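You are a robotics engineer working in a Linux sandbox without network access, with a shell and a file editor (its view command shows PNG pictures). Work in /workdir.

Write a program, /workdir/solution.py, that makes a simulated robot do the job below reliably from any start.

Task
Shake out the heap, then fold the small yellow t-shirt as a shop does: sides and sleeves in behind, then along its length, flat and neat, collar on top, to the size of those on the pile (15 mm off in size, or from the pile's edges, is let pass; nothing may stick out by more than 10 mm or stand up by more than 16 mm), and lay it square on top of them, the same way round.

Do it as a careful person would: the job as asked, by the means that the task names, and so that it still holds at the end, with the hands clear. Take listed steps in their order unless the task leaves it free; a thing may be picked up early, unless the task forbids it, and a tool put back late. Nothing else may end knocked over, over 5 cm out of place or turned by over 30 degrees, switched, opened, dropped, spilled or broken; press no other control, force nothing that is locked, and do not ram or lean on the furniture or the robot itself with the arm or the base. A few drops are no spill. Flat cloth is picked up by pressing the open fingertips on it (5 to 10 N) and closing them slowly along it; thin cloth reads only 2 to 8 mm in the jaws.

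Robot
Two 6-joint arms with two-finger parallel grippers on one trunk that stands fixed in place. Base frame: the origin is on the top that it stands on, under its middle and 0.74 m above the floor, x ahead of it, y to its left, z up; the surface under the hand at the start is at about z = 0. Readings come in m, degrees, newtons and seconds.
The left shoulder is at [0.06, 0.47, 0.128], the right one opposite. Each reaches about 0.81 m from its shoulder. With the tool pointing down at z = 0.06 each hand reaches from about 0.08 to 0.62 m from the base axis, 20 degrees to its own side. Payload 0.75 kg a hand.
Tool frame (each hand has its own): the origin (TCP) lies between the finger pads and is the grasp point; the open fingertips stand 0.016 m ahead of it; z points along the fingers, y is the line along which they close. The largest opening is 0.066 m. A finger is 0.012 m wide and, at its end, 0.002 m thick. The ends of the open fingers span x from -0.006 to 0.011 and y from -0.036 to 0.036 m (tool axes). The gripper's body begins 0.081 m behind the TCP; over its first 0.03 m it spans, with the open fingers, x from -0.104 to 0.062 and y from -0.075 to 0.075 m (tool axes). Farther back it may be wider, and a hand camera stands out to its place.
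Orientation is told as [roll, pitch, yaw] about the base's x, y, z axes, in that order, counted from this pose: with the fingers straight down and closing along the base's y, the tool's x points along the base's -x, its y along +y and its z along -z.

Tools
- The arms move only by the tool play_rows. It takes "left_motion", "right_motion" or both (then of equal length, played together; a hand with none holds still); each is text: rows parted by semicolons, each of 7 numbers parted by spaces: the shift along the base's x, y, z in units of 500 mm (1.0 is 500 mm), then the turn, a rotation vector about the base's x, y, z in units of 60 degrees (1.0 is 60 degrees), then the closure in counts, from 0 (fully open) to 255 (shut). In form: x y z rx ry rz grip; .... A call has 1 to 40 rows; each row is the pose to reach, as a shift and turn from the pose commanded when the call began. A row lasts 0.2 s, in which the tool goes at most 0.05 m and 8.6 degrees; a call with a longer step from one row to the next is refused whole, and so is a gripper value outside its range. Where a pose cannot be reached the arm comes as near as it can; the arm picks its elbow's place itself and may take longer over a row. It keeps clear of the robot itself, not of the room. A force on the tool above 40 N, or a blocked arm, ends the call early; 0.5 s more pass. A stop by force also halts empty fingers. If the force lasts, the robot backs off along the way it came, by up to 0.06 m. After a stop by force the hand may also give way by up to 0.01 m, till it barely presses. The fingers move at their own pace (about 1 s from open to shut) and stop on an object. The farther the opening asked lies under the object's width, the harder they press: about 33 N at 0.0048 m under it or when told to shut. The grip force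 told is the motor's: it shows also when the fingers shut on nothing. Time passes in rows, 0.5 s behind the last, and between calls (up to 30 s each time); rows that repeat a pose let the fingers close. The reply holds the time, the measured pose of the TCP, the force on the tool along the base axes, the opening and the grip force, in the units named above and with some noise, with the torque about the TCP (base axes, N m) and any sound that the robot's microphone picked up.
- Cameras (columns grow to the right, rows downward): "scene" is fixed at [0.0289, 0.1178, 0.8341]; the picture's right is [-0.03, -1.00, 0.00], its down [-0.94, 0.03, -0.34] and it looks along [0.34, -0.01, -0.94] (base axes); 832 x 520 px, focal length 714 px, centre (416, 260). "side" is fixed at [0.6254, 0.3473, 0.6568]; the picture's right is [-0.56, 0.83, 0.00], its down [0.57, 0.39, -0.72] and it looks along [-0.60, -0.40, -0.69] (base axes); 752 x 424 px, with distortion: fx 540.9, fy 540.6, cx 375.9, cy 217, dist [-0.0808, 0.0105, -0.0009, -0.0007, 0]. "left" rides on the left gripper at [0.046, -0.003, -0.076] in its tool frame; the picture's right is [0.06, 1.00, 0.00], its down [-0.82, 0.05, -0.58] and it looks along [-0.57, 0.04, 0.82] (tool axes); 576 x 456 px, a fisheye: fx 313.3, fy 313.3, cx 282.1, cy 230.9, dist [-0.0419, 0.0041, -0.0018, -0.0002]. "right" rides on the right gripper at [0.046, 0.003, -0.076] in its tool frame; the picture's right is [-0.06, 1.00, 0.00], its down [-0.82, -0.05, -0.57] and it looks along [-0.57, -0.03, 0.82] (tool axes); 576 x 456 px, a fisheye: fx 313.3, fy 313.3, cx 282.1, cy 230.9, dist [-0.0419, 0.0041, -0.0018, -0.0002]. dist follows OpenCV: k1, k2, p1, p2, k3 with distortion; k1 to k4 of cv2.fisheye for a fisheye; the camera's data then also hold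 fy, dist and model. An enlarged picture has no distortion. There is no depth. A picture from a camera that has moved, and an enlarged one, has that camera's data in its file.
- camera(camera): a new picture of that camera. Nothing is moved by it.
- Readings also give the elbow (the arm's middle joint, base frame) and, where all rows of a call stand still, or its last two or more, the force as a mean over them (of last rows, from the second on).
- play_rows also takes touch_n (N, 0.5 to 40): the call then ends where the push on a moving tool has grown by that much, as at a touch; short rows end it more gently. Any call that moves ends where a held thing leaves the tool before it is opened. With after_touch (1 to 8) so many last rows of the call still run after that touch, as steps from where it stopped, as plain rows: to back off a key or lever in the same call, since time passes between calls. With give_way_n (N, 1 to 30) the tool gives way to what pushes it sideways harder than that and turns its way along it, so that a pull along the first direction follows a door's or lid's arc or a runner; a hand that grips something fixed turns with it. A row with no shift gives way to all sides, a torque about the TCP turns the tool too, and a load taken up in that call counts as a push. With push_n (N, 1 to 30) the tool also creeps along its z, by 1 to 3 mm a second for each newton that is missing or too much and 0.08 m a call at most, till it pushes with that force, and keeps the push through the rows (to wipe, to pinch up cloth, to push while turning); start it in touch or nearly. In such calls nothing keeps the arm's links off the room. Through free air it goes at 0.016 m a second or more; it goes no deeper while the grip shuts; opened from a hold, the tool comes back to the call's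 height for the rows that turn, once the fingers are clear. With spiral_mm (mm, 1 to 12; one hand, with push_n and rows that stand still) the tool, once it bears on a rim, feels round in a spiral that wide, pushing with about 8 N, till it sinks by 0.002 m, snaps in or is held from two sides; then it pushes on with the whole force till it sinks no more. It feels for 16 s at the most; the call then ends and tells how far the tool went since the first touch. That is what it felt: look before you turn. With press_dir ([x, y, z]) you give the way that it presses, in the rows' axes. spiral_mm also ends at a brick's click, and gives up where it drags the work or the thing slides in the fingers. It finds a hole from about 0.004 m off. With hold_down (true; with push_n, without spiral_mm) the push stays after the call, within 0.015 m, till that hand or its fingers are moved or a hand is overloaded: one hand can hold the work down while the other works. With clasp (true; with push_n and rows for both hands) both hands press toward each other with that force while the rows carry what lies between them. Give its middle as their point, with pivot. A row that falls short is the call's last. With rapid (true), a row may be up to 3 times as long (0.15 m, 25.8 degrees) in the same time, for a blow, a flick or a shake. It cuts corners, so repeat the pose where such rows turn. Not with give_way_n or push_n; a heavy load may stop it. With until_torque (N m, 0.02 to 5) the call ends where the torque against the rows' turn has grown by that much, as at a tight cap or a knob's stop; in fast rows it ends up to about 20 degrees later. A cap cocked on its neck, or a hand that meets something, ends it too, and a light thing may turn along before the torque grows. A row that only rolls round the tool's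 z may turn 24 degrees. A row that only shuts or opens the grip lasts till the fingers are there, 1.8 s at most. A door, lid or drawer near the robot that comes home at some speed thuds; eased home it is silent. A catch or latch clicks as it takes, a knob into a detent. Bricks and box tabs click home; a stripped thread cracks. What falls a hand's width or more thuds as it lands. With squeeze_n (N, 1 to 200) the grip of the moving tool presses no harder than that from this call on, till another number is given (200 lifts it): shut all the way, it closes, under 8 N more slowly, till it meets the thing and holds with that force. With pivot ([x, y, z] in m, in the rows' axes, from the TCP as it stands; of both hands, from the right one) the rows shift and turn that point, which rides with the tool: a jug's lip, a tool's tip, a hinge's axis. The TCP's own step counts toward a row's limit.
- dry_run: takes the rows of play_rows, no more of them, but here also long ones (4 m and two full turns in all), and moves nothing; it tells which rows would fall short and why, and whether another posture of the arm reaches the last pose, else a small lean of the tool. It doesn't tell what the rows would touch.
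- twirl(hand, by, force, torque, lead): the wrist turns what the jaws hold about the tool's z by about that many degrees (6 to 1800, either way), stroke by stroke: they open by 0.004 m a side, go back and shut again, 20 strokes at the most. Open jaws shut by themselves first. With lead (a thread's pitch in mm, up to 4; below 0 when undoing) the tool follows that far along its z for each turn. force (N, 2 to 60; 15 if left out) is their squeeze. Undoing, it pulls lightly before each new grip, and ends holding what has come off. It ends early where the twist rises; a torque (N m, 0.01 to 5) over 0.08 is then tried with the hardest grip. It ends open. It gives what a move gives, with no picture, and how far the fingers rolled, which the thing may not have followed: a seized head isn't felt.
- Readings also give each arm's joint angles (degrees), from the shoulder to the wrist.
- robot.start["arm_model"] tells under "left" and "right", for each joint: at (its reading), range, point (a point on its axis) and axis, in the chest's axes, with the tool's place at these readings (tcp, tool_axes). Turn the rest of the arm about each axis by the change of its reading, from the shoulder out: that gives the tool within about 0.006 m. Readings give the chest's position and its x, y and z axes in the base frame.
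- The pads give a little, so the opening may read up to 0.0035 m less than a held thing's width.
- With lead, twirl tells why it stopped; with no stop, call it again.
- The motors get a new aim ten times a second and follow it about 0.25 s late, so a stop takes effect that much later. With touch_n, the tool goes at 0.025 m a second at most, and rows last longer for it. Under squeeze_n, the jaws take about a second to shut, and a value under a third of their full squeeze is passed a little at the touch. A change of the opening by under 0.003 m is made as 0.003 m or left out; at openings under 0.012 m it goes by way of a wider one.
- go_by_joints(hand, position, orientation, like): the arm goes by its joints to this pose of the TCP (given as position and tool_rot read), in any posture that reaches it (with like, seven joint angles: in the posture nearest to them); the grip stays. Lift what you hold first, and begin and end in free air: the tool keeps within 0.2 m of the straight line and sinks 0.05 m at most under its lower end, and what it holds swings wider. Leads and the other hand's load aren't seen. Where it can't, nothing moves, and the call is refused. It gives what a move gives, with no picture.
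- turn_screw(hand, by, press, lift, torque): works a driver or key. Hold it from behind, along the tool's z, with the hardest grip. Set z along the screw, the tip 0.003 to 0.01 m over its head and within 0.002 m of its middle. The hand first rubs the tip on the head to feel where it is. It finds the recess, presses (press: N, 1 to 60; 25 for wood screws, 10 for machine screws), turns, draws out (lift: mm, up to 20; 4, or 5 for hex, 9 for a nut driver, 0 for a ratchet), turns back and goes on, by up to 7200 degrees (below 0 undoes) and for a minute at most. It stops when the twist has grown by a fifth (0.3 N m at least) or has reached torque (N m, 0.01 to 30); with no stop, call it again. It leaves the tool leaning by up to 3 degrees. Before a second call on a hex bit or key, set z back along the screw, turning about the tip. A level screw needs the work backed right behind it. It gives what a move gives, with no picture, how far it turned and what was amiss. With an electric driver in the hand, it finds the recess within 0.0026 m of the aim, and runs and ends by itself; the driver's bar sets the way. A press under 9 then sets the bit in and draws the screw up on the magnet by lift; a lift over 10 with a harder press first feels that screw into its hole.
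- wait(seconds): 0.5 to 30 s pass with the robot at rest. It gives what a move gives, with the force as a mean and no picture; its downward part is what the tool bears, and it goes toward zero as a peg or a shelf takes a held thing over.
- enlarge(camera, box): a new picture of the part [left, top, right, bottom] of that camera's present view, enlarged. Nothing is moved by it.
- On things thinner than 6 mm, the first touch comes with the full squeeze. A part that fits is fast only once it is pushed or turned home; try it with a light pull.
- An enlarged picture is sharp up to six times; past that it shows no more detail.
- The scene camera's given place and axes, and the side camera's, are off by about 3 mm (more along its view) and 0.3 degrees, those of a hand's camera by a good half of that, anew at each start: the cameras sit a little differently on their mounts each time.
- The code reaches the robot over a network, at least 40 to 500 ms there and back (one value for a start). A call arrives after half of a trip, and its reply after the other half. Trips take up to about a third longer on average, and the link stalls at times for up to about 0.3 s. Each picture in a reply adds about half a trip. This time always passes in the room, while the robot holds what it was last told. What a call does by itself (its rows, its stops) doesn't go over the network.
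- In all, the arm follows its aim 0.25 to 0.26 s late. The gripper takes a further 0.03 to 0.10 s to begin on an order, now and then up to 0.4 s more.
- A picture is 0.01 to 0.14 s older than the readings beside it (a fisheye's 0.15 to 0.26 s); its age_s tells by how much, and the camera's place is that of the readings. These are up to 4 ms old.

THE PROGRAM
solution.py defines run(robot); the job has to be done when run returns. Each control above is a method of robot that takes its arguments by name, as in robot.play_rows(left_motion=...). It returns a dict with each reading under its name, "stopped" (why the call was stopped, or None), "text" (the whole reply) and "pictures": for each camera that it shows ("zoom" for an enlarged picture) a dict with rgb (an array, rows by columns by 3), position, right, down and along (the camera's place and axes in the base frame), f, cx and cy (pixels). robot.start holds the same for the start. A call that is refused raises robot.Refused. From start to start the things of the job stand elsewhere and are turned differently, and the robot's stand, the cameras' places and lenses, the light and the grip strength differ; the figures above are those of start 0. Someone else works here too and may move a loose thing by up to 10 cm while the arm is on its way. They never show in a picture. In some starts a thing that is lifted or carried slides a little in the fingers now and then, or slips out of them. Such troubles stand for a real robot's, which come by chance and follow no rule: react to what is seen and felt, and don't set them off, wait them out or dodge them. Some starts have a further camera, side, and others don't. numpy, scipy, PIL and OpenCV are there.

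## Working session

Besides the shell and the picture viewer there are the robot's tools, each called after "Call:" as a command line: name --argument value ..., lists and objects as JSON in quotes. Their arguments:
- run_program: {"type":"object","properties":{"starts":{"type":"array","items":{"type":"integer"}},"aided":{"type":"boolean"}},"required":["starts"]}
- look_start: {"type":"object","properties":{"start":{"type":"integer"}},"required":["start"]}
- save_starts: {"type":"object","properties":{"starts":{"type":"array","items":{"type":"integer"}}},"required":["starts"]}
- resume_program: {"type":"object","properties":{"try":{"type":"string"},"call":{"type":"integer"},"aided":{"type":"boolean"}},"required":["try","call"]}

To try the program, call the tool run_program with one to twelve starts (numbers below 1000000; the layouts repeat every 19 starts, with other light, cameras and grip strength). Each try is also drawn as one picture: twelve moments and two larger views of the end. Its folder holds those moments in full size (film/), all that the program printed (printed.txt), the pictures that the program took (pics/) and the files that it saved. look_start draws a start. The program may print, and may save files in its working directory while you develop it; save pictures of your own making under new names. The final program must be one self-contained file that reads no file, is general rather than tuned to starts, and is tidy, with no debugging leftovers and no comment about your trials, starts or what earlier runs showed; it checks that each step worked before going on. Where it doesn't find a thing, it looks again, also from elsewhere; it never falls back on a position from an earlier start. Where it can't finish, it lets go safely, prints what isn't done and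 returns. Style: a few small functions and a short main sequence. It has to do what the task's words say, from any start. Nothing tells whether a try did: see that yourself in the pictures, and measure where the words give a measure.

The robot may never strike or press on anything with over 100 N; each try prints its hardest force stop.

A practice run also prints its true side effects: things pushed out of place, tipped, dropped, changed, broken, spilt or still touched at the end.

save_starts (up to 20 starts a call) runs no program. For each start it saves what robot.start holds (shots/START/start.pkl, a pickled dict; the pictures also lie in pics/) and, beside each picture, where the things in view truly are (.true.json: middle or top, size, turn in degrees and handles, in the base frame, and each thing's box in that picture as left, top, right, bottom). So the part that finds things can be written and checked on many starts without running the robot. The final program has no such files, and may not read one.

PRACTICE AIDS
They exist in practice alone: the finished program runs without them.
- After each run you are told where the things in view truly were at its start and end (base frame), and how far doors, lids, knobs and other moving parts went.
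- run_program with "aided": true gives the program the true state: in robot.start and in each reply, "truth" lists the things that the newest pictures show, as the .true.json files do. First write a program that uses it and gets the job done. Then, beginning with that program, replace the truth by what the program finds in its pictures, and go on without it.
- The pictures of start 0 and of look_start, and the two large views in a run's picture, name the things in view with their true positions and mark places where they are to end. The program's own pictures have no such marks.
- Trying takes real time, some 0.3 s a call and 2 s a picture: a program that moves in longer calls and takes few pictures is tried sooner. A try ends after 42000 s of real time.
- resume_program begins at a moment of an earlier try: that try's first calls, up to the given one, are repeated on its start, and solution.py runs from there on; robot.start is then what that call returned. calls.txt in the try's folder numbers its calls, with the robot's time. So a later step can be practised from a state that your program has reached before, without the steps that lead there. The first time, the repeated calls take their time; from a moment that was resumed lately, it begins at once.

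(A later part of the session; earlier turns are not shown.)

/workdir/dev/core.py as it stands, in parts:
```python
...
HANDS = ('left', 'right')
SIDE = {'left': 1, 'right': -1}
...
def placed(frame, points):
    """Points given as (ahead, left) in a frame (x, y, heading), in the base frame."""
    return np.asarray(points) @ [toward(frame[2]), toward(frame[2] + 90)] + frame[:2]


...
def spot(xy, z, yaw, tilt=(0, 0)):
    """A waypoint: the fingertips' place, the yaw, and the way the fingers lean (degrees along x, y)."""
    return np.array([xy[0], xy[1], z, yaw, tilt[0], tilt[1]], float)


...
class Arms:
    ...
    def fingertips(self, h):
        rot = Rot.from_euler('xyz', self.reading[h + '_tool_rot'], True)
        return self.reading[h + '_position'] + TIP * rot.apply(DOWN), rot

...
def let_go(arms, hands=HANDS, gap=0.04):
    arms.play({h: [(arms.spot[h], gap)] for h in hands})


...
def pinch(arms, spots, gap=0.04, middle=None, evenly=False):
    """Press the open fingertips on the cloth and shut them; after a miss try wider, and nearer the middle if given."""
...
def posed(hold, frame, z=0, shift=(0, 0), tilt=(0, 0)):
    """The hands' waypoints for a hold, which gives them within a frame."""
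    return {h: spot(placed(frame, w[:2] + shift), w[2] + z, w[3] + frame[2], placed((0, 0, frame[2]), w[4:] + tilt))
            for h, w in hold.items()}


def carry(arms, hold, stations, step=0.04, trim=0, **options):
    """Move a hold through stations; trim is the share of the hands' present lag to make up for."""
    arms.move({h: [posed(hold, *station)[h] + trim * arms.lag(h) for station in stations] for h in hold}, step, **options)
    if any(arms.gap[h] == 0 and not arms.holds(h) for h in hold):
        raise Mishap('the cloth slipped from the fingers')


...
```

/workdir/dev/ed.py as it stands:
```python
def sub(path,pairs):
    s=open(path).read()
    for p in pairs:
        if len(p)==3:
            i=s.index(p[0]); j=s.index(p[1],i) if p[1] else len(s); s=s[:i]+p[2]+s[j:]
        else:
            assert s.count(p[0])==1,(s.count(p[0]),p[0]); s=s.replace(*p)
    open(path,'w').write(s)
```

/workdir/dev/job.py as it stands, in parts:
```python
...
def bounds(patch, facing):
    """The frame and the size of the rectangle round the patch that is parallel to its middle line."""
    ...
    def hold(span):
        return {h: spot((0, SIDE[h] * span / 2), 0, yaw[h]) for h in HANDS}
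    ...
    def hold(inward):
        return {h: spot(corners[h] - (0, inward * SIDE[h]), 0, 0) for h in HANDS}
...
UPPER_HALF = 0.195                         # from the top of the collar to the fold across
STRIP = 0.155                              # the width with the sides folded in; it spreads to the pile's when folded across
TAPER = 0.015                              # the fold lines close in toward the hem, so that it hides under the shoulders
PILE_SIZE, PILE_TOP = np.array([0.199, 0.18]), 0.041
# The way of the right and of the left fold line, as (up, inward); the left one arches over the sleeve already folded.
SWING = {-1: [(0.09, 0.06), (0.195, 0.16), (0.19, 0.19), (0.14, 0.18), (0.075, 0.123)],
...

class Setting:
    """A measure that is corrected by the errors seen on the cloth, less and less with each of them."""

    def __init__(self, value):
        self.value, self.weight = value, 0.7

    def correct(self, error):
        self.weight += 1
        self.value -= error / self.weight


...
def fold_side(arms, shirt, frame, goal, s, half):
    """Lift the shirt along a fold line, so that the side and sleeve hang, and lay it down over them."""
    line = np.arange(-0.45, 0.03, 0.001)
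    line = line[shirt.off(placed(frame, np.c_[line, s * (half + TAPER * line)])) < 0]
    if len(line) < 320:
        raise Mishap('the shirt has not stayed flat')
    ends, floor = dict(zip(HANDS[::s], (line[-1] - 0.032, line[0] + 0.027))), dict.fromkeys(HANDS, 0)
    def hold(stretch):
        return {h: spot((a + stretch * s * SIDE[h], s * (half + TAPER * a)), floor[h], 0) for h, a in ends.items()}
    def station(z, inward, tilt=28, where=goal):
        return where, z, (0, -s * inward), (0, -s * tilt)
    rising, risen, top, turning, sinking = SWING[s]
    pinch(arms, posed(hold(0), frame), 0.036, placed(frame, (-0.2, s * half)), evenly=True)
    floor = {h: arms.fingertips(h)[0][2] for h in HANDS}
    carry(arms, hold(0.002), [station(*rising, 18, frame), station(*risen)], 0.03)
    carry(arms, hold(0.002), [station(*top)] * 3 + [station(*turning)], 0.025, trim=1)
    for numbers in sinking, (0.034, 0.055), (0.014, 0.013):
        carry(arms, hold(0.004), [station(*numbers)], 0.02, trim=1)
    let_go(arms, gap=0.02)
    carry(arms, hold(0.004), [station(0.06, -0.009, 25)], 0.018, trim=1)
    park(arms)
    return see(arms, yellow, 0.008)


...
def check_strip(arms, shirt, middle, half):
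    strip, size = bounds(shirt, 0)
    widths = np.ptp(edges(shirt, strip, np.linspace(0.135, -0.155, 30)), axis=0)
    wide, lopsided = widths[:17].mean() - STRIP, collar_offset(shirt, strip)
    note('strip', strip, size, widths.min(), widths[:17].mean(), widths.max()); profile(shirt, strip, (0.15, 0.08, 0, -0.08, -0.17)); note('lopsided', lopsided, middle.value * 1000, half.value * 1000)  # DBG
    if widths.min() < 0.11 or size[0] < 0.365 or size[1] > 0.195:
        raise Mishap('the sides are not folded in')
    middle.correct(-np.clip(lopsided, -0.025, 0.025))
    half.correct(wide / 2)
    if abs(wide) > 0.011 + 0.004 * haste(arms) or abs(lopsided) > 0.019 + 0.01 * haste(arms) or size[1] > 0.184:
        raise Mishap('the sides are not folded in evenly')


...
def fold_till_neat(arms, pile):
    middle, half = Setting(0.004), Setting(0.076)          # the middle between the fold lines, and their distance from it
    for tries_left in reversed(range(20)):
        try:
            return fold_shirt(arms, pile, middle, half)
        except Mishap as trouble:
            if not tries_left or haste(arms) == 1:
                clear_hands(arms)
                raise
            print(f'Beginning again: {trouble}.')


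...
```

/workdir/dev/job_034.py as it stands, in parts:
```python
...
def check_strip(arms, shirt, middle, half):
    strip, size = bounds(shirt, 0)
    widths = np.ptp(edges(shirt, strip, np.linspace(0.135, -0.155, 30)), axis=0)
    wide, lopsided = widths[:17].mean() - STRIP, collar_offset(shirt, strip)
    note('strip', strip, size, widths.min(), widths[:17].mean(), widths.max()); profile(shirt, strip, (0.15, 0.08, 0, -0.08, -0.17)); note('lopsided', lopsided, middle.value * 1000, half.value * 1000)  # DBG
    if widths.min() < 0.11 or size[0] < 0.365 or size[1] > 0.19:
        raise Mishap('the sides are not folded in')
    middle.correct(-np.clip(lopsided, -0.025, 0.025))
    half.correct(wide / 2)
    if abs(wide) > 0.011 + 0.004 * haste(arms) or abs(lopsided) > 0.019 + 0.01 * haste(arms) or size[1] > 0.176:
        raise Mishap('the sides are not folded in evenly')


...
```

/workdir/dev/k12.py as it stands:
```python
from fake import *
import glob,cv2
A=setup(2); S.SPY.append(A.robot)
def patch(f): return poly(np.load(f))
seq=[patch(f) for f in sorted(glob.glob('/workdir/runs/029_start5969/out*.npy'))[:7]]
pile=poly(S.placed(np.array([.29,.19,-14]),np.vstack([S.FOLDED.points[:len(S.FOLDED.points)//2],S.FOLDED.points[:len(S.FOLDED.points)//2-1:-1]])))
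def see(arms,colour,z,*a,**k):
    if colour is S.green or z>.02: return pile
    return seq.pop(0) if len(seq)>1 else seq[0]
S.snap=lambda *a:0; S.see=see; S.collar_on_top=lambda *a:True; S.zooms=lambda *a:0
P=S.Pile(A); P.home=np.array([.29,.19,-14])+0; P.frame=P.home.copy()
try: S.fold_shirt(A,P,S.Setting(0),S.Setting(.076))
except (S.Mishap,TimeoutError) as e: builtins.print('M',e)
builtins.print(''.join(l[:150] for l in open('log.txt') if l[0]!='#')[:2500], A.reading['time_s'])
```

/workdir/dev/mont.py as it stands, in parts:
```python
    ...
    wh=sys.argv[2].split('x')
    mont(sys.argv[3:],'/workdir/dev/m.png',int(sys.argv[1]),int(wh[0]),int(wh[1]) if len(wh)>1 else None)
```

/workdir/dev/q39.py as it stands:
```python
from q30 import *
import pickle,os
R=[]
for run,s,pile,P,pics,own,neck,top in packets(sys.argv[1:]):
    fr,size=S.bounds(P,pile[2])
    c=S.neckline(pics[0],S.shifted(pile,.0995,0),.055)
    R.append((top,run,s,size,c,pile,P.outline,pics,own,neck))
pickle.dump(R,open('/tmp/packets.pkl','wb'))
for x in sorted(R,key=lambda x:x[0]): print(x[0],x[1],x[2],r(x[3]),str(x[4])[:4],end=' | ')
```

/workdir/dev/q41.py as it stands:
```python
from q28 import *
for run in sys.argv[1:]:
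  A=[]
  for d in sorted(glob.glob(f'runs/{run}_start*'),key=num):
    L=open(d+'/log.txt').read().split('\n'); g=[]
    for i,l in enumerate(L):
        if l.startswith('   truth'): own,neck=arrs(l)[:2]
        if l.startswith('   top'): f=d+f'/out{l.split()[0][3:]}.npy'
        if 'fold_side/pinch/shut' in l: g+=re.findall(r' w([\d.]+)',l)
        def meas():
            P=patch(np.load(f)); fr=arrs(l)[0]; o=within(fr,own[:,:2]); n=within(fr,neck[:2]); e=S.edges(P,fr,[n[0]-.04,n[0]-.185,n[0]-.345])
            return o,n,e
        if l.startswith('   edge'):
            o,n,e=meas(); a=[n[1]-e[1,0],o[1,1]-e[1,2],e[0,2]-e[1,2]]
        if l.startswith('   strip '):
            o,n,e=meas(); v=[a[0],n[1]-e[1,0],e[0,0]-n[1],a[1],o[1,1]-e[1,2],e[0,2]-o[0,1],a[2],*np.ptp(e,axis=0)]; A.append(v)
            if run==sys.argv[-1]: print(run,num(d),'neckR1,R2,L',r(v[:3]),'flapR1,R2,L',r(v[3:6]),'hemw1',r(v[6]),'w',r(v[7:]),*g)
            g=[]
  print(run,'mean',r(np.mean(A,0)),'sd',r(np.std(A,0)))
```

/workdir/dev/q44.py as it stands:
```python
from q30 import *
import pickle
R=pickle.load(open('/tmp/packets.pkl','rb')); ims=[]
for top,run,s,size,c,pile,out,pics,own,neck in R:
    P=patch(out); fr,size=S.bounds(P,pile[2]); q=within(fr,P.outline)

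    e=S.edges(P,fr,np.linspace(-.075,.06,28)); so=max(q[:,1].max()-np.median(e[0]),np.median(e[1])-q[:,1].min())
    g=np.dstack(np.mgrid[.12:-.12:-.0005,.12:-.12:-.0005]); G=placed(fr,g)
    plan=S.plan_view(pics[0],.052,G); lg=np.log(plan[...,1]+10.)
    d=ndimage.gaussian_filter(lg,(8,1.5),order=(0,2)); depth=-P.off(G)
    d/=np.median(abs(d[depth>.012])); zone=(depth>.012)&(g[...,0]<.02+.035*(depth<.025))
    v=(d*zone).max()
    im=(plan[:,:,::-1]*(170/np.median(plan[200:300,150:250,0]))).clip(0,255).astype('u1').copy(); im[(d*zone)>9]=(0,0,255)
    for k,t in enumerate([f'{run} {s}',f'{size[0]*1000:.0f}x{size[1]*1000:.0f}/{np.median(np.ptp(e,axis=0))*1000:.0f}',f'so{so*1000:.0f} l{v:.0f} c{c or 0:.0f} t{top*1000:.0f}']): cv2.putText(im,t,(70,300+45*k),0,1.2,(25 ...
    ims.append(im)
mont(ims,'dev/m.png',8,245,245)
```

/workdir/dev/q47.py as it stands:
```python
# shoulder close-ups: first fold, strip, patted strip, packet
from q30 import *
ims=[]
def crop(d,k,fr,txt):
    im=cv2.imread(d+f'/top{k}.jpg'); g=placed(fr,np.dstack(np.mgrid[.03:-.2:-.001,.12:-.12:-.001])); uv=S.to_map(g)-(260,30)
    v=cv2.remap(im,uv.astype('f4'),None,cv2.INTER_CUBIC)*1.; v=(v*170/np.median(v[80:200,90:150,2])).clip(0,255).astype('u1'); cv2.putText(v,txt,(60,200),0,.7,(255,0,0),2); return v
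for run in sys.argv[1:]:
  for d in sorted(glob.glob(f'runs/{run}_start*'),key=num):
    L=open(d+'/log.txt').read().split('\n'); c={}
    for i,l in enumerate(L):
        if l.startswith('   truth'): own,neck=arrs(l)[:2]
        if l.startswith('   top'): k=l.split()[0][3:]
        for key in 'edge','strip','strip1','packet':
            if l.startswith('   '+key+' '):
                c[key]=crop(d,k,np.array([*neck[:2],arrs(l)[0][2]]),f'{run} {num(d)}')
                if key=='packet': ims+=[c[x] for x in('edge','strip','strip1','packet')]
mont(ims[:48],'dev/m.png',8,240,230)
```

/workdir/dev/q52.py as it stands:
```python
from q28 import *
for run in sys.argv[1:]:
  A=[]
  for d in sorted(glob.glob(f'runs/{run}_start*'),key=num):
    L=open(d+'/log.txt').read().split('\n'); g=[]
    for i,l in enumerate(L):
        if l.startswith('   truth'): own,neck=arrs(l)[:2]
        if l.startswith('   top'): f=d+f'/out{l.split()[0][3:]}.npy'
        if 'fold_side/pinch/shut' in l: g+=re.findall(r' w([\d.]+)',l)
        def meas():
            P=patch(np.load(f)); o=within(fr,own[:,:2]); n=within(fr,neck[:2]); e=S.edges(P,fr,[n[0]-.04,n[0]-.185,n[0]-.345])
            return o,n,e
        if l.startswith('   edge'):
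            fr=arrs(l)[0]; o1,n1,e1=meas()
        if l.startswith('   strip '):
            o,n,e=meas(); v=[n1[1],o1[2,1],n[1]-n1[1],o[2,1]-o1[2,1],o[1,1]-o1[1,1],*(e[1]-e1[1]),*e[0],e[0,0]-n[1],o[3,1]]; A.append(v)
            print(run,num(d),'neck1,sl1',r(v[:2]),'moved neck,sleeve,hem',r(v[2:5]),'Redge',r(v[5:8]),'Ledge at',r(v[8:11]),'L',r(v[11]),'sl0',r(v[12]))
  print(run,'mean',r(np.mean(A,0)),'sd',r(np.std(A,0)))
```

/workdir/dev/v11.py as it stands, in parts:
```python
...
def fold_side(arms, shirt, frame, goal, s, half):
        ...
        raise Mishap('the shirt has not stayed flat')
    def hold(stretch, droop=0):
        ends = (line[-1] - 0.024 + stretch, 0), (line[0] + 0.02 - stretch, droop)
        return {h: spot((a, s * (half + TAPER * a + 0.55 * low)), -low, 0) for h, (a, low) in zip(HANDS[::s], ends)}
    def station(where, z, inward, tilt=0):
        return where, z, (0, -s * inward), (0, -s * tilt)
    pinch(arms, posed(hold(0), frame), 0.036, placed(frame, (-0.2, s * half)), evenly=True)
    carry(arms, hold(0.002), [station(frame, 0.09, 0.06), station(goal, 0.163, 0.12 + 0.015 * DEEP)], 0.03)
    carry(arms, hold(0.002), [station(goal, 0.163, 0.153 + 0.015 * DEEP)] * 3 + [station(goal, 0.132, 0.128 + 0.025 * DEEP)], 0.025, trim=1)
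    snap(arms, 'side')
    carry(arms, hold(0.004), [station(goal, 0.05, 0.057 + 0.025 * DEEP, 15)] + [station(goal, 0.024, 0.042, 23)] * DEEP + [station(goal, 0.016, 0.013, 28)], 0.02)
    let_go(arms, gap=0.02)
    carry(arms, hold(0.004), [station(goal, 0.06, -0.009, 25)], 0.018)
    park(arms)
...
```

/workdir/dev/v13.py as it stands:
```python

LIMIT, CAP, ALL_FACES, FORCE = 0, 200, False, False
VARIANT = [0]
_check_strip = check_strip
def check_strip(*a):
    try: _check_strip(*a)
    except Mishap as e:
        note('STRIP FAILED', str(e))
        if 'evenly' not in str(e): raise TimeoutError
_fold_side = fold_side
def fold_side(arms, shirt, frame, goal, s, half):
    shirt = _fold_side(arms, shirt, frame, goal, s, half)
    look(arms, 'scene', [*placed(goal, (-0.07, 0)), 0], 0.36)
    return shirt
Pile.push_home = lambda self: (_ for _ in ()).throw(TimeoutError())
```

```bash
cd /workdir; cat > /tmp/e.py <<'EOF'
import sys; sys.path.insert(0,'/workdir/dev')
from ed import sub
sub('/workdir/dev/job.py',[
("    def hold(stretch):\n        return {h: spot((a + stretch", "    let_go(arms, gap=0.02)\n",
'''    def hold(stretch, droop=0):
        return {h: spot((a + stretch * s * SIDE[h], s * (half + TAPER * a)), floor[h] - droop * (s != SIDE[h]), 0) for h, a in ends.items()}
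    def station(z, inward, tilt=28, where=goal):
        return where, z, (0, -s * inward), (0, -s * tilt)
    more, droop = (0.025, 0) if s < 0 else (0, 0.018)          # the second swing is smaller, so as not to pull at the first side
    pinch(arms, posed(hold(0), frame), 0.036, placed(frame, (-0.2, s * half)), evenly=True)
    floor = {h: arms.fingertips(h)[0][2] for h in HANDS}
    carry(arms, hold(0.002, droop), [station(0.1, 0.055, 18, frame), station(0.175 + more, 0.13 + more)], 0.03)
    carry(arms, hold(0.002, droop), [station(0.162 + more, 0.16 + more)] * 3 + [station(0.138, 0.15 + more)], 0.025, trim=1)
    for numbers in (0.075, 0.098 + more), (0.034, 0.055), (0.014, 0.013):
        carry(arms, hold(0.004), [station(*numbers)], 0.02, trim=1)
'''),
("# The way of the right and of the left", "\n\nclass Setting", ""),
("STRIP = 0.155 ", "STRIP = 0.146 "),
("Setting(0.004), Setting(0.076)  ", "Setting(0.005), Setting(0.0725) "),
("size[1] > 0.184:", "size[1] > 0.176:"),
("line[-1] - 0.032", "line[-1] - 0.036"),
])
EOF
python3 /tmp/e.py
cat >> dev/v13.py <<'EOF'
STARTS = [1983, 6640, 3829, 3929, 3987, 2106, 5969, 5701, 5835, 2084, 6506, 6237]
V = STARTS.index(START) if START in STARTS else 0
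VARIANT = NOPAT, = [V % 2]
if NOPAT:
    def crease_sides(arms, shirt): return bounds(shirt, 0)[0]
EOF
cat dev/core.py dev/job.py dev/dbg.py dev/v13.py > solution.py; cd dev; python3 k12.py | tail -3; sed -n '/^PILE_SIZE/,/^class Setting/p' job.py;  cd ..
```

```text
   pleat 65.285
   CHECK FAILED the folded shirt does not lie smooth
 255.39999999999995
PILE_SIZE, PILE_TOP = np.array([0.199, 0.18]), 0.041


class Setting:
```

Call:
run_program --starts '[1983,6640,3829,3929,3987,2106,5969,5701,5835,2084,6506,6237]' --aided true

```text
start 1983: the program ran to its end; ended at 279 s after 128 calls; force stops 0; side effects: prop pile was pushed out of place; picture: runs/036_start1983/film.png
truly, at the start (base frame, m): small yellow t-shirt middle [0.337, 0.096, 0.023], its own corners (two of the hem, then the upper outer ends) [[0.302, 0.012, 0.002], [0.391, 0.035, 0.015], [0.441, 0.091, 0.01], [0.234, 0.125, 0.001]], the middle of its top edge [0.426, 0.164, 0.013], 24% lying open; lens fluid bottle middle [0.345, -0.217, 0.037], turned -90.0 degrees; white dropper nozzle middle [0.275, -0.217, 0.014], turned 90.0 degrees; blue dropper cap middle [0.21, -0.217, 0.01], turned 90.0 degrees; folded green t-shirt middle [0.415, 0.385, 0.03], turned -104.0 degrees; folded orange t-shirt middle [0.42, 0.389, 0.01], turned -106.0 degrees; green tray middle [0.515, -0.31, 0.011], turned -90.0 degrees
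truly, at the end (base frame, m): small yellow t-shirt middle [0.295, 0.205, 0.053], its own corners (two of the hem, then the upper outer ends) [[0.397, 0.226, 0.058], [0.375, 0.181, 0.057], [0.36, 0.264, 0.048], [0.355, 0.188, 0.059]], the middle of its top edge [0.37, 0.135, 0.067], 26% lying open; blue dropper cap middle [0.21, -0.217, 0.01], turned 90.0 degrees; white dropper nozzle middle [0.275, -0.217, 0.014], turned 90.0 degrees; lens fluid bottle middle [0.345, -0.217, 0.037], turned -90.0 degrees; red cloth middle [0.301, -0.399, 0.017], its own corners [[0.217, -0.335, 0.01], [0.269, -0.381, 0.001], [0.283, -0.527, 0.001], [0.404, -0.385, 0.001]], 29% lying open; folded green t-shirt middle [0.295, 0.203, 0.03], turned -106.0 degrees; folded orange t-shirt middle [0.299, 0.206, 0.01], turned -109.0 degrees; green tray middle [0.515, -0.31, 0.011], turned -90.0 degrees

start 6640: the program ran to its end; ended at 239 s after 121 calls; force stops 0; side effects: prop pile was pushed out of place; picture: runs/036_start6640/film.png
truly, at the start (base frame, m): small yellow t-shirt middle [0.341, 0.098, 0.023], its own corners (two of the hem, then the upper outer ends) [[0.347, 0.007, 0.002], [0.416, 0.067, 0.014], [0.436, 0.138, 0.01], [0.236, 0.079, 0.001]], the middle of its top edge [0.391, 0.198, 0.013], 24% lying open; lens fluid bottle middle [0.345, -0.217, 0.037], turned -90.0 degrees; white dropper nozzle middle [0.275, -0.217, 0.014], turned 90.0 degrees; blue dropper cap middle [0.21, -0.217, 0.01], turned 90.0 degrees; folded green t-shirt middle [0.323, 0.438, 0.03], turned -79.0 degrees; folded orange t-shirt middle [0.327, 0.448, 0.01], turned -81.0 degrees; green tray middle [0.515, -0.31, 0.011], turned -90.0 degrees; red cloth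 middle [0.301, -0.399, 0.017], its own corners [[0.217, -0.335, 0.01], [0.269, -0.381, 0.001], [0.283, -0.527, 0.001], [0.403, -0.385, 0.001]], 29% lying open
truly, at the end (base frame, m): small yellow t-shirt middle [0.286, 0.179, 0.052], its own corners (two of the hem, then the upper outer ends) [[0.393, 0.198, 0.056], [0.368, 0.118, 0.045], [0.343, 0.22, 0.051], [0.312, 0.133, 0.054]], the middle of its top edge [0.377, 0.158, 0.047], 27% lying open; blue dropper cap middle [0.21, -0.217, 0.01], turned 90.0 degrees; white dropper nozzle middle [0.275, -0.217, 0.014], turned 90.0 degrees; red cloth middle [0.301, -0.399, 0.017], its own corners [[0.217, -0.335, 0.01], [0.269, -0.381, 0.001], [0.283, -0.527, 0.001], [0.403, -0.385, 0.001]], 29% lying open; lens fluid bottle middle [0.345, -0.217, 0.037], turned -90.0 degrees; folded green t-shirt middle [0.292, 0.18, 0.03], turned -104.0 degrees; folded orange t-shirt middle [0.296, 0.184, 0.01], turned -106.0 degrees; green tray middle [0.515, -0.31, 0.011], turned -90.0 degrees

start 3829: the program ran to its end; ended at 269 s after 126 calls; force stops 0; side effects: prop pile was pushed out of place; picture: runs/036_start3829/film.png
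truly, at the start (base frame, m): small yellow t-shirt middle [0.345, 0.106, 0.023], its own corners (two of the hem, then the upper outer ends) [[0.421, 0.056, 0.002], [0.414, 0.148, 0.015], [0.369, 0.206, 0.01], [0.296, 0.01, 0.001]], the middle of its top edge [0.294, 0.205, 0.013], 24% lying open; lens fluid bottle middle [0.345, -0.217, 0.037], turned -90.0 degrees; white dropper nozzle middle [0.275, -0.217, 0.014], turned 90.0 degrees; blue dropper cap middle [0.21, -0.217, 0.01], turned 90.0 degrees; folded green t-shirt middle [0.396, 0.43, 0.03], turned -60.0 degrees; folded orange t-shirt middle [0.397, 0.437, 0.01], turned -62.0 degrees; green tray middle [0.515, -0.31, 0.011], turned -90.0 degrees; red cloth middle [0.301, -0.399, 0.017], its own corners [[0.217, -0.335, 0.01], [0.269, -0.381, 0.001], [0.283, -0.527, 0.001], [0.404, -0.385, 0.001]], 29% lying open
truly, at the end (base frame, m): small yellow t-shirt middle [0.286, 0.168, 0.053], its own corners (two of the hem, then the upper outer ends) [[0.351, 0.139, 0.045], [0.353, 0.079, 0.041], [0.366, 0.2, 0.047], [0.342, 0.14, 0.058]], the middle of its top edge [0.387, 0.147, 0.041], 28% lying open; blue dropper cap middle [0.21, -0.217, 0.01], turned 90.0 degrees; white dropper nozzle middle [0.275, -0.217, 0.014], turned 90.0 degrees; red cloth middle [0.301, -0.399, 0.017], its own corners [[0.217, -0.335, 0.01], [0.269, -0.381, 0.001], [0.283, -0.527, 0.001], [0.404, -0.385, 0.001]], 29% lying open; lens fluid bottle middle [0.345, -0.217, 0.037], turned -90.0 degrees; folded green t-shirt middle [0.291, 0.171, 0.03], turned -103.0 degrees; folded orange t-shirt middle [0.296, 0.175, 0.01], turned -106.0 degrees; green tray middle [0.515, -0.31, 0.011], turned -90.0 degrees; nylon glide ring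 middle [0.12, -0.645, 0.006], turned 90.0 degrees

start 3929: the program ran to its end; ended at 350 s after 146 calls; force stops 0; side effects: prop pile was pushed out of place; picture: runs/036_start3929/film.png
truly, at the start (base frame, m): small yellow t-shirt middle [0.338, 0.114, 0.023], its own corners (two of the hem, then the upper outer ends) [[0.414, 0.165, 0.002], [0.327, 0.194, 0.014], [0.255, 0.176, 0.01], [0.407, 0.032, 0.001]], the middle of its top edge [0.227, 0.106, 0.013], 24% lying open; lens fluid bottle middle [0.345, -0.217, 0.037], turned -90.0 degrees; white dropper nozzle middle [0.275, -0.217, 0.014], turned 90.0 degrees; folded green t-shirt middle [0.385, 0.462, 0.03], turned -105.0 degrees; blue dropper cap middle [0.21, -0.217, 0.01], turned 90.0 degrees; folded orange t-shirt middle [0.389, 0.466, 0.01], turned -107.0 degrees; green tray middle [0.515, -0.31, 0.011], turned -90.0 degrees; red cloth middle [0.301, -0.399, 0.017], its own corners [[0.217, -0.335, 0.01], [0.269, -0.381, 0.001], [0.283, -0.527, 0.001], [0.404, -0.385, 0.001]], 29% lying open
truly, at the end (base frame, m): small yellow t-shirt middle [0.294, 0.177, 0.052], its own corners (two of the hem, then the upper outer ends) [[0.401, 0.19, 0.048], [0.375, 0.128, 0.048], [0.352, 0.201, 0.052], [0.325, 0.123, 0.054]], the middle of its top edge [0.387, 0.155, 0.047], 27% lying open; blue dropper cap middle [0.21, -0.217, 0.01], turned 90.0 degrees; white dropper nozzle middle [0.275, -0.217, 0.014], turned 90.0 degrees; red cloth middle [0.301, -0.399, 0.017], its own corners [[0.217, -0.335, 0.01], [0.269, -0.381, 0.001], [0.283, -0.527, 0.001], [0.404, -0.385, 0.001]], 29% lying open; lens fluid bottle middle [0.345, -0.217, 0.037], turned -90.0 degrees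; folded green t-shirt middle [0.303, 0.18, 0.03], turned -105.0 degrees; folded orange t-shirt middle [0.307, 0.183, 0.01], turned -107.0 degrees; green tray middle [0.515, -0.31, 0.011], turned -90.0 degrees

start 3987: the program ran to its end; ended at 308 s after 137 calls; force stops 0; side effects: prop pile was pushed out of place; picture: runs/036_start3987/film.png
truly, at the start (base frame, m): small yellow t-shirt middle [0.346, 0.108, 0.025], its own corners (two of the hem, then the upper outer ends) [[0.316, 0.096, 0.001], [0.286, 0.022, 0.002], [0.274, 0.07, 0.005], [0.394, 0.146, 0.008]], the middle of its top edge [0.237, 0.109, 0.002], 25% lying open; lens fluid bottle middle [0.345, -0.217, 0.037], turned -90.0 degrees; white dropper nozzle middle [0.275, -0.217, 0.014], turned 90.0 degrees; blue dropper cap middle [0.21, -0.217, 0.01], turned 90.0 degrees; folded green t-shirt middle [0.434, 0.466, 0.03], turned -114.0 degrees; folded orange t-shirt middle [0.437, 0.467, 0.01], turned -117.0 degrees; green tray middle [0.515, -0.31, 0.011], turned -90.0 degrees; red cloth middle [0.301, -0.399, 0.017], its own corners [[0.217, -0.335, 0.01], [0.269, -0.381, 0.001], [0.283, -0.527, 0.001], [0.404, -0.385, 0.001]], 29% lying open
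truly, at the end (base frame, m): small yellow t-shirt middle [0.285, 0.183, 0.053], its own corners (two of the hem, then the upper outer ends) [[0.393, 0.207, 0.051], [0.37, 0.136, 0.049], [0.341, 0.177, 0.045], [0.295, 0.143, 0.054]], the middle of its top edge [0.376, 0.16, 0.045], 26% lying open; blue dropper cap middle [0.21, -0.217, 0.01], turned 90.0 degrees; white dropper nozzle middle [0.275, -0.217, 0.014], turned 90.0 degrees; red cloth middle [0.301, -0.399, 0.017], its own corners [[0.217, -0.335, 0.01], [0.269, -0.381, 0.001], [0.283, -0.527, 0.001], [0.404, -0.385, 0.001]], 29% lying open; lens fluid bottle middle [0.345, -0.217, 0.037], turned -90.0 degrees; folded green t-shirt middle [0.286, 0.186, 0.03], turned -105.0 degrees; folded orange t-shirt middle [0.29, 0.189, 0.01], turned -108.0 degrees; green tray middle [0.515, -0.31, 0.011], turned -90.0 degrees

start 2106: the program ran to its end; ended at 282 s after 134 calls; force stops 0; side effects: prop pile was pushed out of place; picture: runs/036_start2106/film.png
truly, at the start (base frame, m): small yellow t-shirt middle [0.346, 0.108, 0.025], its own corners (two of the hem, then the upper outer ends) [[0.316, 0.096, 0.001], [0.286, 0.022, 0.002], [0.274, 0.07, 0.005], [0.394, 0.145, 0.008]], the middle of its top edge [0.237, 0.109, 0.002], 25% lying open; lens fluid bottle middle [0.345, -0.217, 0.037], turned -90.0 degrees; white dropper nozzle middle [0.275, -0.217, 0.014], turned 90.0 degrees; blue dropper cap middle [0.21, -0.217, 0.01], turned 90.0 degrees; green tray middle [0.515, -0.31, 0.011], turned -90.0 degrees; folded green t-shirt middle [0.434, 0.465, 0.03], turned -114.0 degrees; red cloth middle [0.301, -0.399, 0.017], its own corners [[0.217, -0.335, 0.01],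 [0.269, -0.381, 0.001], [0.283, -0.527, 0.001], [0.403, -0.385, 0.001]], 29% lying open; folded orange t-shirt middle [0.437, 0.467, 0.01], turned -117.0 degrees
truly, at the end (base frame, m): small yellow t-shirt middle [0.289, 0.182, 0.052], its own corners (two of the hem, then the upper outer ends) [[0.386, 0.195, 0.048], [0.37, 0.122, 0.046], [0.344, 0.224, 0.05], [0.327, 0.14, 0.055]], the middle of its top edge [0.381, 0.149, 0.042], 27% lying open; blue dropper cap middle [0.21, -0.217, 0.01], turned 90.0 degrees; white dropper nozzle middle [0.275, -0.217, 0.014], turned 90.0 degrees; red cloth middle [0.301, -0.399, 0.017], its own corners [[0.217, -0.335, 0.01], [0.269, -0.381, 0.001], [0.283, -0.527, 0.001], [0.403, -0.385, 0.001]], 29% lying open; lens fluid bottle middle [0.345, -0.217, 0.037], turned -90.0 degrees; folded green t-shirt middle [0.294, 0.181, 0.03], turned -106.0 degrees; folded orange t-shirt middle [0.298, 0.185, 0.01], turned -108.0 degrees; green tray middle [0.515, -0.31, 0.011], turned -90.0 degrees

start 5969: the program ran to its end; ended at 335 s after 137 calls; force stops 0; side effects: prop pile was pushed out of place; picture: runs/036_start5969/film.png
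truly, at the start (base frame, m): small yellow t-shirt middle [0.335, 0.115, 0.023], its own corners (two of the hem, then the upper outer ends) [[0.392, 0.186, 0.002], [0.3, 0.187, 0.015], [0.238, 0.148, 0.01], [0.426, 0.058, 0.001]], the middle of its top edge [0.232, 0.073, 0.013], 24% lying open; lens fluid bottle middle [0.345, -0.217, 0.037], turned -90.0 degrees; white dropper nozzle middle [0.275, -0.217, 0.014], turned 90.0 degrees; blue dropper cap middle [0.21, -0.217, 0.01], turned 90.0 degrees; folded green t-shirt middle [0.324, 0.409, 0.03], turned -105.0 degrees; folded orange t-shirt middle [0.328, 0.412, 0.01], turned -108.0 degrees; green tray middle [0.515, -0.31, 0.011], turned -90.0 degrees; red cloth middle [0.301, -0.399, 0.017], its own corners [[0.217, -0.335, 0.01], [0.269, -0.381, 0.001], [0.283, -0.527, 0.001], [0.403, -0.385, 0.001]], 29% lying open
truly, at the end (base frame, m): small yellow t-shirt middle [0.291, 0.189, 0.051], its own corners (two of the hem, then the upper outer ends) [[0.404, 0.265, 0.046], [0.368, 0.127, 0.052], [0.361, 0.203, 0.046], [0.362, 0.196, 0.048]], the middle of its top edge [0.375, 0.135, 0.052], 30% lying open; blue dropper cap middle [0.21, -0.217, 0.01], turned 90.0 degrees; white dropper nozzle middle [0.275, -0.217, 0.014], turned 90.0 degrees; red cloth middle [0.301, -0.399, 0.017], its own corners [[0.217, -0.335, 0.01], [0.269, -0.381, 0.001], [0.283, -0.527, 0.001], [0.403, -0.385, 0.001]], 29% lying open; lens fluid bottle middle [0.345, -0.217, 0.037], turned -90.0 degrees; folded green t-shirt middle [0.295, 0.195, 0.03], turned -104.0 degrees; folded orange t-shirt middle [0.299, 0.199, 0.01], turned -107.0 degrees; green tray middle [0.515, -0.31, 0.011], turned -90.0 degrees

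start 5701: the program ran to its end; ended at 286 s after 135 calls; force stops 0; side effects: prop pile was pushed out of place; picture: runs/036_start5701/film.png
truly, at the start (base frame, m): small yellow t-shirt middle [0.339, 0.095, 0.025], its own corners (two of the hem, then the upper outer ends) [[0.325, 0.123, 0.001], [0.249, 0.149, 0.002], [0.296, 0.164, 0.005], [0.379, 0.049, 0.008]], the middle of its top edge [0.332, 0.203, 0.002], 25% lying open; lens fluid bottle middle [0.345, -0.217, 0.037], turned -90.0 degrees; folded green t-shirt middle [0.355, 0.475, 0.03], turned -114.0 degrees; white dropper nozzle middle [0.275, -0.217, 0.014], turned 90.0 degrees; blue dropper cap middle [0.21, -0.217, 0.01], turned 90.0 degrees; folded orange t-shirt middle [0.358, 0.477, 0.01], turned -116.0 degrees; green tray middle [0.515, -0.31, 0.011], turned -90.0 degrees; red cloth middle [0.301, -0.399, 0.017], its own corners [[0.217, -0.335, 0.01], [0.269, -0.381, 0.001], [0.283, -0.527, 0.001], [0.404, -0.385, 0.001]], 29% lying open
truly, at the end (base frame, m): small yellow t-shirt middle [0.298, 0.186, 0.052], its own corners (two of the hem, then the upper outer ends) [[0.4, 0.248, 0.055], [0.381, 0.137, 0.049], [0.377, 0.203, 0.047], [0.343, 0.168, 0.054]], the middle of its top edge [0.391, 0.157, 0.045], 28% lying open; blue dropper cap middle [0.21, -0.217, 0.01], turned 90.0 degrees; white dropper nozzle middle [0.275, -0.217, 0.014], turned 90.0 degrees; red cloth middle [0.301, -0.399, 0.017], its own corners [[0.217, -0.335, 0.01], [0.269, -0.381, 0.001], [0.283, -0.527, 0.001], [0.404, -0.385, 0.001]], 29% lying open; lens fluid bottle middle [0.345, -0.217, 0.037], turned -90.0 degrees; folded green t-shirt middle [0.305, 0.193, 0.03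], turned -107.0 degrees; folded orange t-shirt middle [0.308, 0.196, 0.01], turned -109.0 degrees; green tray middle [0.515, -0.31, 0.011], turned -90.0 degrees

start 5835: the program ran to its end; ended at 264 s after 121 calls; force stops 0; side effects: prop pile was pushed out of place; picture: runs/036_start5835/film.png
truly, at the start (base frame, m): small yellow t-shirt middle [0.345, 0.106, 0.023], its own corners (two of the hem, then the upper outer ends) [[0.421, 0.055, 0.002], [0.414, 0.147, 0.014], [0.37, 0.206, 0.01], [0.296, 0.01, 0.001]], the middle of its top edge [0.294, 0.205, 0.013], 24% lying open; lens fluid bottle middle [0.345, -0.217, 0.037], turned -90.0 degrees; white dropper nozzle middle [0.275, -0.217, 0.014], turned 90.0 degrees; blue dropper cap middle [0.21, -0.217, 0.01], turned 90.0 degrees; folded green t-shirt middle [0.373, 0.451, 0.03], turned -103.0 degrees; folded orange t-shirt middle [0.377, 0.454, 0.01], turned -105.0 degrees; green tray middle [0.515, -0.31, 0.011], turned -90.0 degrees; red cloth middle [0.301, -0.399, 0.017], its own corners [[0.217, -0.335, 0.01], [0.269, -0.381, 0.001], [0.283, -0.527, 0.001], [0.403, -0.385, 0.001]], 29% lying open
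truly, at the end (base frame, m): small yellow t-shirt middle [0.293, 0.169, 0.052], its own corners (two of the hem, then the upper outer ends) [[0.388, 0.19, 0.05], [0.36, 0.082, 0.045], [0.344, 0.189, 0.051], [0.333, 0.137, 0.052]], the middle of its top edge [0.394, 0.161, 0.042], 29% lying open; blue dropper cap middle [0.21, -0.217, 0.01], turned 90.0 degrees; white dropper nozzle middle [0.275, -0.217, 0.014], turned 90.0 degrees; red cloth middle [0.301, -0.399, 0.017], its own corners [[0.217, -0.335, 0.01], [0.269, -0.381, 0.001], [0.283, -0.527, 0.001], [0.403, -0.385, 0.001]], 29% lying open; lens fluid bottle middle [0.345, -0.217, 0.037], turned -90.0 degrees; folded green t-shirt middle [0.296, 0.171, 0.03], turned -104.0 degrees; folded orange t-shirt middle [0.3, 0.174, 0.01], turned -106.0 degrees; green tray middle [0.515, -0.31, 0.011], turned -90.0 degrees

start 2084: the program ran to its end; ended at 288 s after 128 calls; force stops 0; side effects: prop pile was pushed out of place; picture: runs/036_start2084/film.png
truly, at the start (base frame, m): small yellow t-shirt middle [0.325, 0.111, 0.025], its own corners (two of the hem, then the upper outer ends) [[0.354, 0.097, 0.001], [0.43, 0.124, 0.002], [0.402, 0.083, 0.005], [0.266, 0.122, 0.008]], the middle of its top edge [0.397, 0.03, 0.002], 25% lying open; folded green t-shirt middle [0.416, 0.441, 0.03], turned -122.0 degrees; folded orange t-shirt middle [0.417, 0.446, 0.01], turned -124.0 degrees; lens fluid bottle middle [0.345, -0.217, 0.037], turned -90.0 degrees; white dropper nozzle middle [0.275, -0.217, 0.014], turned 90.0 degrees; blue dropper cap middle [0.21, -0.217, 0.01], turned 90.0 degrees; red cloth middle [0.301, -0.399, 0.017], its own corners [[0.217, -0.335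, 0.01], [0.269, -0.381, 0.001], [0.283, -0.527, 0.001], [0.403, -0.385, 0.001]], 29% lying open; green tray middle [0.515, -0.31, 0.011], turned -90.0 degrees
truly, at the end (base frame, m): small yellow t-shirt middle [0.292, 0.194, 0.052], its own corners (two of the hem, then the upper outer ends) [[0.404, 0.252, 0.049], [0.37, 0.128, 0.052], [0.351, 0.203, 0.053], [0.321, 0.144, 0.056]], the middle of its top edge [0.385, 0.182, 0.047], 28% lying open; blue dropper cap middle [0.21, -0.217, 0.01], turned 90.0 degrees; white dropper nozzle middle [0.275, -0.217, 0.014], turned 90.0 degrees; red cloth middle [0.301, -0.399, 0.017], its own corners [[0.217, -0.335, 0.01], [0.269, -0.381, 0.001], [0.283, -0.527, 0.001], [0.403, -0.385, 0.001]], 29% lying open; lens fluid bottle middle [0.345, -0.217, 0.037], turned -90.0 degrees; folded green t-shirt middle [0.291, 0.189, 0.03], turned -106.0 degrees; folded orange t-shirt middle [0.295, 0.192, 0.01], turned -108.0 degrees; green tray middle [0.515, -0.31, 0.011], turned -90.0 degrees

start 6506: the program ran to its end; ended at 297 s after 150 calls; force stops 0; side effects: prop pile was pushed out of place; picture: runs/036_start6506/film.png
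truly, at the start (base frame, m): small yellow t-shirt middle [0.33, 0.115, 0.025], its own corners (two of the hem, then the upper outer ends) [[0.347, 0.089, 0.001], [0.426, 0.074, 0.002], [0.382, 0.052, 0.005], [0.283, 0.154, 0.008]], the middle of its top edge [0.352, 0.009, 0.002], 25% lying open; folded green t-shirt middle [0.417, 0.479, 0.03], turned -89.0 degrees; lens fluid bottle middle [0.345, -0.217, 0.037], turned -90.0 degrees; white dropper nozzle middle [0.275, -0.217, 0.014], turned 90.0 degrees; folded orange t-shirt middle [0.423, 0.485, 0.01], turned -92.0 degrees; blue dropper cap middle [0.21, -0.217, 0.01], turned 90.0 degrees
truly, at the end (base frame, m): small yellow t-shirt middle [0.299, 0.197, 0.053], its own corners (two of the hem, then the upper outer ends) [[0.405, 0.213, 0.048], [0.399, 0.179, 0.049], [0.37, 0.248, 0.051], [0.301, 0.144, 0.055]], the middle of its top edge [0.386, 0.168, 0.054], 25% lying open; blue dropper cap middle [0.21, -0.217, 0.01], turned 90.0 degrees; white dropper nozzle middle [0.275, -0.217, 0.014], turned 90.0 degrees; lens fluid bottle middle [0.345, -0.217, 0.037], turned -90.0 degrees; red cloth middle [0.301, -0.399, 0.017], its own corners [[0.217, -0.335, 0.01], [0.269, -0.381, 0.001], [0.283, -0.527, 0.001], [0.403, -0.385, 0.001]], 29% lying open; folded green t-shirt middle [0.302, 0.195, 0.03], turned -103.0 degrees; folded orange t-shirt middle [0.306, 0.199, 0.01], turned -106.0 degrees; green tray middle [0.515, -0.31, 0.011], turned -90.0 degrees

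start 6237: the program ran to its end; ended at 205 s after 79 calls; force stops 0; side effects: none; picture: runs/036_start6237/film.png
truly, at the start (base frame, m): small yellow t-shirt middle [0.337, 0.094, 0.025], its own corners (two of the hem, then the upper outer ends) [[0.328, 0.124, 0.001], [0.258, 0.164, 0.002], [0.307, 0.17, 0.005], [0.368, 0.042, 0.008]], the middle of its top edge [0.35, 0.201, 0.002], 25% lying open; lens fluid bottle middle [0.345, -0.217, 0.037], turned -90.0 degrees; white dropper nozzle middle [0.275, -0.217, 0.014], turned 90.0 degrees; blue dropper cap middle [0.21, -0.217, 0.01], turned 90.0 degrees; folded green t-shirt middle [0.328, 0.386, 0.03], turned -65.0 degrees; folded orange t-shirt middle [0.33, 0.396, 0.01], turned -68.0 degrees; green tray middle [0.515, -0.31, 0.011], turned -90.0 degrees; red cloth middle [0.301, -0.399, 0.017], its own corners [[0.217, -0.335, 0.01], [0.269, -0.381, 0.001], [0.283, -0.527, 0.001], [0.403, -0.385, 0.001]], 29% lying open
truly, at the end (base frame, m): small yellow t-shirt middle [0.328, 0.046, 0.004], its own corners (two of the hem, then the upper outer ends) [[0.124, 0.186, 0.002], [0.135, -0.108, 0.007], [0.446, -0.094, 0.016], [0.405, 0.247, 0.014]], the middle of its top edge [0.503, 0.044, 0.002], 94% lying open; folded green t-shirt middle [0.328, 0.386, 0.03], turned -65.0 degrees; blue dropper cap middle [0.21, -0.217, 0.01], turned 90.0 degrees; folded orange t-shirt middle [0.33, 0.396, 0.01], turned -68.0 degrees; white dropper nozzle middle [0.275, -0.217, 0.014], turned 90.0 degrees; red cloth middle [0.301, -0.399, 0.017], its own corners [[0.217, -0.335, 0.01], [0.269, -0.381, 0.001], [0.283, -0.527, 0.001], [0.403, -0.385, 0.001]], 29% lying open; lens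 fluid bottle middle [0.345, -0.217, 0.037], turned -90.0 degrees; green tray middle [0.515, -0.31, 0.011], turned -90.0 degrees
```

```bash
cd /workdir; python3 dev/q41.py 036; python3 dev/q53.py 036; python3 dev/q52.py 036 | tail -1; for d in runs/036_start*; do echo ${d#*start} $(grep -E "VARIANT|FAILED|^   check|lopsided" $d/log.txt | cut -c1-90 | sed 's/FAILED.*//'); done; python3 dev/q47.py 036; cp dev/m.png dev/m1.png; python3 dev/q39.py 036 >/dev/null; python3 dev/q44.py
```

```text
036 1983 neckR1,R2,L [66,35,109] flapR1,R2,L [75,84,51] hemw1 193 w [144,137,129] 3.2 5.6 3.4 3.1
036 2084 neckR1,R2,L [85,82,69] flapR1,R2,L [81,69,40] hemw1 200 w [150,147,143] 3.4 6.7 3.8 6.6
036 2106 neckR1,R2,L [66,68,88] flapR1,R2,L [81,75,54] hemw1 185 w [156,145,140] 7.9 5.8 6.1 2.9
036 3829 neckR1,R2,L [58,70,81] flapR1,R2,L [64,75,74] hemw1 190 w [151,137,125] 7.0 4.1 3.2 2.0
036 3929 neckR1,R2,L [80,83,60] flapR1,R2,L [84,80,55] hemw1 216 w [143,142,139] 7.6 6.5 6.1 2.7
036 3987 neckR1,R2,L [78,65,65] flapR1,R2,L [88,81,36] hemw1 181 w [130,141,137] 5.5 2.7 3.2 6.7
036 5701 neckR1,R2,L [73,59,83] flapR1,R2,L [86,82,40] hemw1 184 w [142,150,150] 4.5 5.1 3.9 5.1
036 5835 neckR1,R2,L [77,79,67] flapR1,R2,L [68,54,63] hemw1 196 w [146,153,155] 3.1 5.3 3.2 5.3
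036 5969 neckR1,R2,L [60,63,94] flapR1,R2,L [83,92,43] hemw1 184 w [157,148,135] 4.1 3.7 3.4 4.8
036 6506 neckR1,R2,L [77,73,65] flapR1,R2,L [84,101,42] hemw1 189 w [138,136,129] 3.7 4.4 3.1 3.4
036 6640 neckR1,R2,L [66,69,86] flapR1,R2,L [66,71,57] hemw1 198 w [155,146,137] 3.2 5.1 6.8 4.9
036 mean [71,68,79,78,79,50,192,147,144,138] sd [8,13,14,8,12,11,10,8,5,9]
036 1983 strip [35,137] patted [40,133] packet [41,136] W 172 172 [179,175] 178 sleeves [157,125] 6.6 6.6
036 2084 strip [82,70] patted [83,69] packet [105,92] W 151 153 [199] 197 sleeves [102,118] 6.9 6.3
036 2106 strip [68,91] patted [68,89] packet [85,103] W 159 158 [180,182] 188 sleeves [135,104] 6.1 6.8
036 3829 strip [71,85] patted [78,87] packet [112,94] W 155 165 [180,200] 206 sleeves [143,108] 7.0 7.5
036 3929 strip [84,65] patted [84,65] packet [99,80] W 149 150 [161,174,179] 179 sleeves [139,100] 6.1 6.8
036 3987 strip [66,66] patted [68,68] packet [90,89] W 132 137 [166,176] 179 sleeves [65,91] 5.9 6.9
036 5701 strip [59,91] patted [63,87] packet [83,116] W 150 149 [189,194] 199 sleeves [147,107] 5.7 6.3
036 5835 strip [82,68] patted [85,67] packet [110,76] W 150 152 [183] 186 sleeves [130,91] 4.9 7.1
036 5969 strip [64,97] patted [64,97] packet [70,146] W 161 161 [194,212] 216 sleeves [140,107] 3.7 6.8
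036 6506 strip [74,92] patted [74,93] packet [86,83] W 166 166 [168,166,166,166] 169 sleeves [161,124] 6.5 5.4
036 6640 strip [69,88] patted [71,87] packet [85,98] W 157 158 [176] 184 sleeves [137,124] 6.8 7.2
[ 68.  86.  71.  86.  88. 101.] [17. 12.]
036 mean [0,56,-6,1,-3,-3,-3,-3,72,71,68,78,-30] sd [8,24,8,18,21,8,6,12,5,4,5,15,8]
1983 VARIANT [0] lopsided -0.034 5.0 72.5 STRIP check [0.007,-0.002] [[0.008,-0.001],[0.0,-0.002]] [0.009,0.006] -1.579 CHECK
2084 VARIANT [1] lopsided 0.004 5.0 72.5 check [0.007,0.018] [[0.01,0.022],[-0.001,-0.004]] [0.01,0.011] 4.281 CHECK
2106 VARIANT [1] lopsided -0.008 5.0 72.5 check [0.007,0.008] [[0.005,0.005],[0.002,0.003]] [0.009,0.012] 1.838 CHECK
3829 VARIANT [0] lopsided -0.008 5.0 72.5 check [0.014,0.026] [[0.003,0.005],[0.003,0.02]] [0.011,0.015] -7.456 CHECK
3929 VARIANT [1] lopsided 0.004 5.0 72.5 check [0.01,-0.001] [[0.001,-0.005],[0.007,0.006]] [0.005,0.007] -2.781
3987 VARIANT [0] lopsided -0.01 5.0 72.5 STRIP check [0.004,-0.001] [[0.003,-0.002],[-0.0,0.001]] [0.009,0.013] -1.551 CHECK
5701 VARIANT [1] lopsided -0.016 5.0 72.5 check [0.007,0.019] [[0.008,0.011],[0.006,0.007]] [0.01,0.012] 4.921 CHECK
5835 VARIANT [0] lopsided 0.008 5.0 72.5 check [0.009,0.006] [[0.008,0.0],[0.001,0.006]] [0.007,0.003] 0.122 CHECK
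5969 VARIANT [0] lopsided -0.01 5.0 72.5 check [0.007,0.036] [[0.003,0.015],[0.003,0.02]] [0.017,0.017] 1.536 CHECK
6237 VARIANT [1]
6506 VARIANT [0] lopsided -0.014 5.0 72.5 check [0.005,-0.011] [[0.001,-0.006],[0.002,-0.005]] [0.011,0.013] -2.06 CHECK
6640 VARIANT [1] lopsided -0.006 5.0 72.5 check [0.007,0.004] [[0.006,0.003],[0.001,0.001]] [0.008,0.004] -0.058
```

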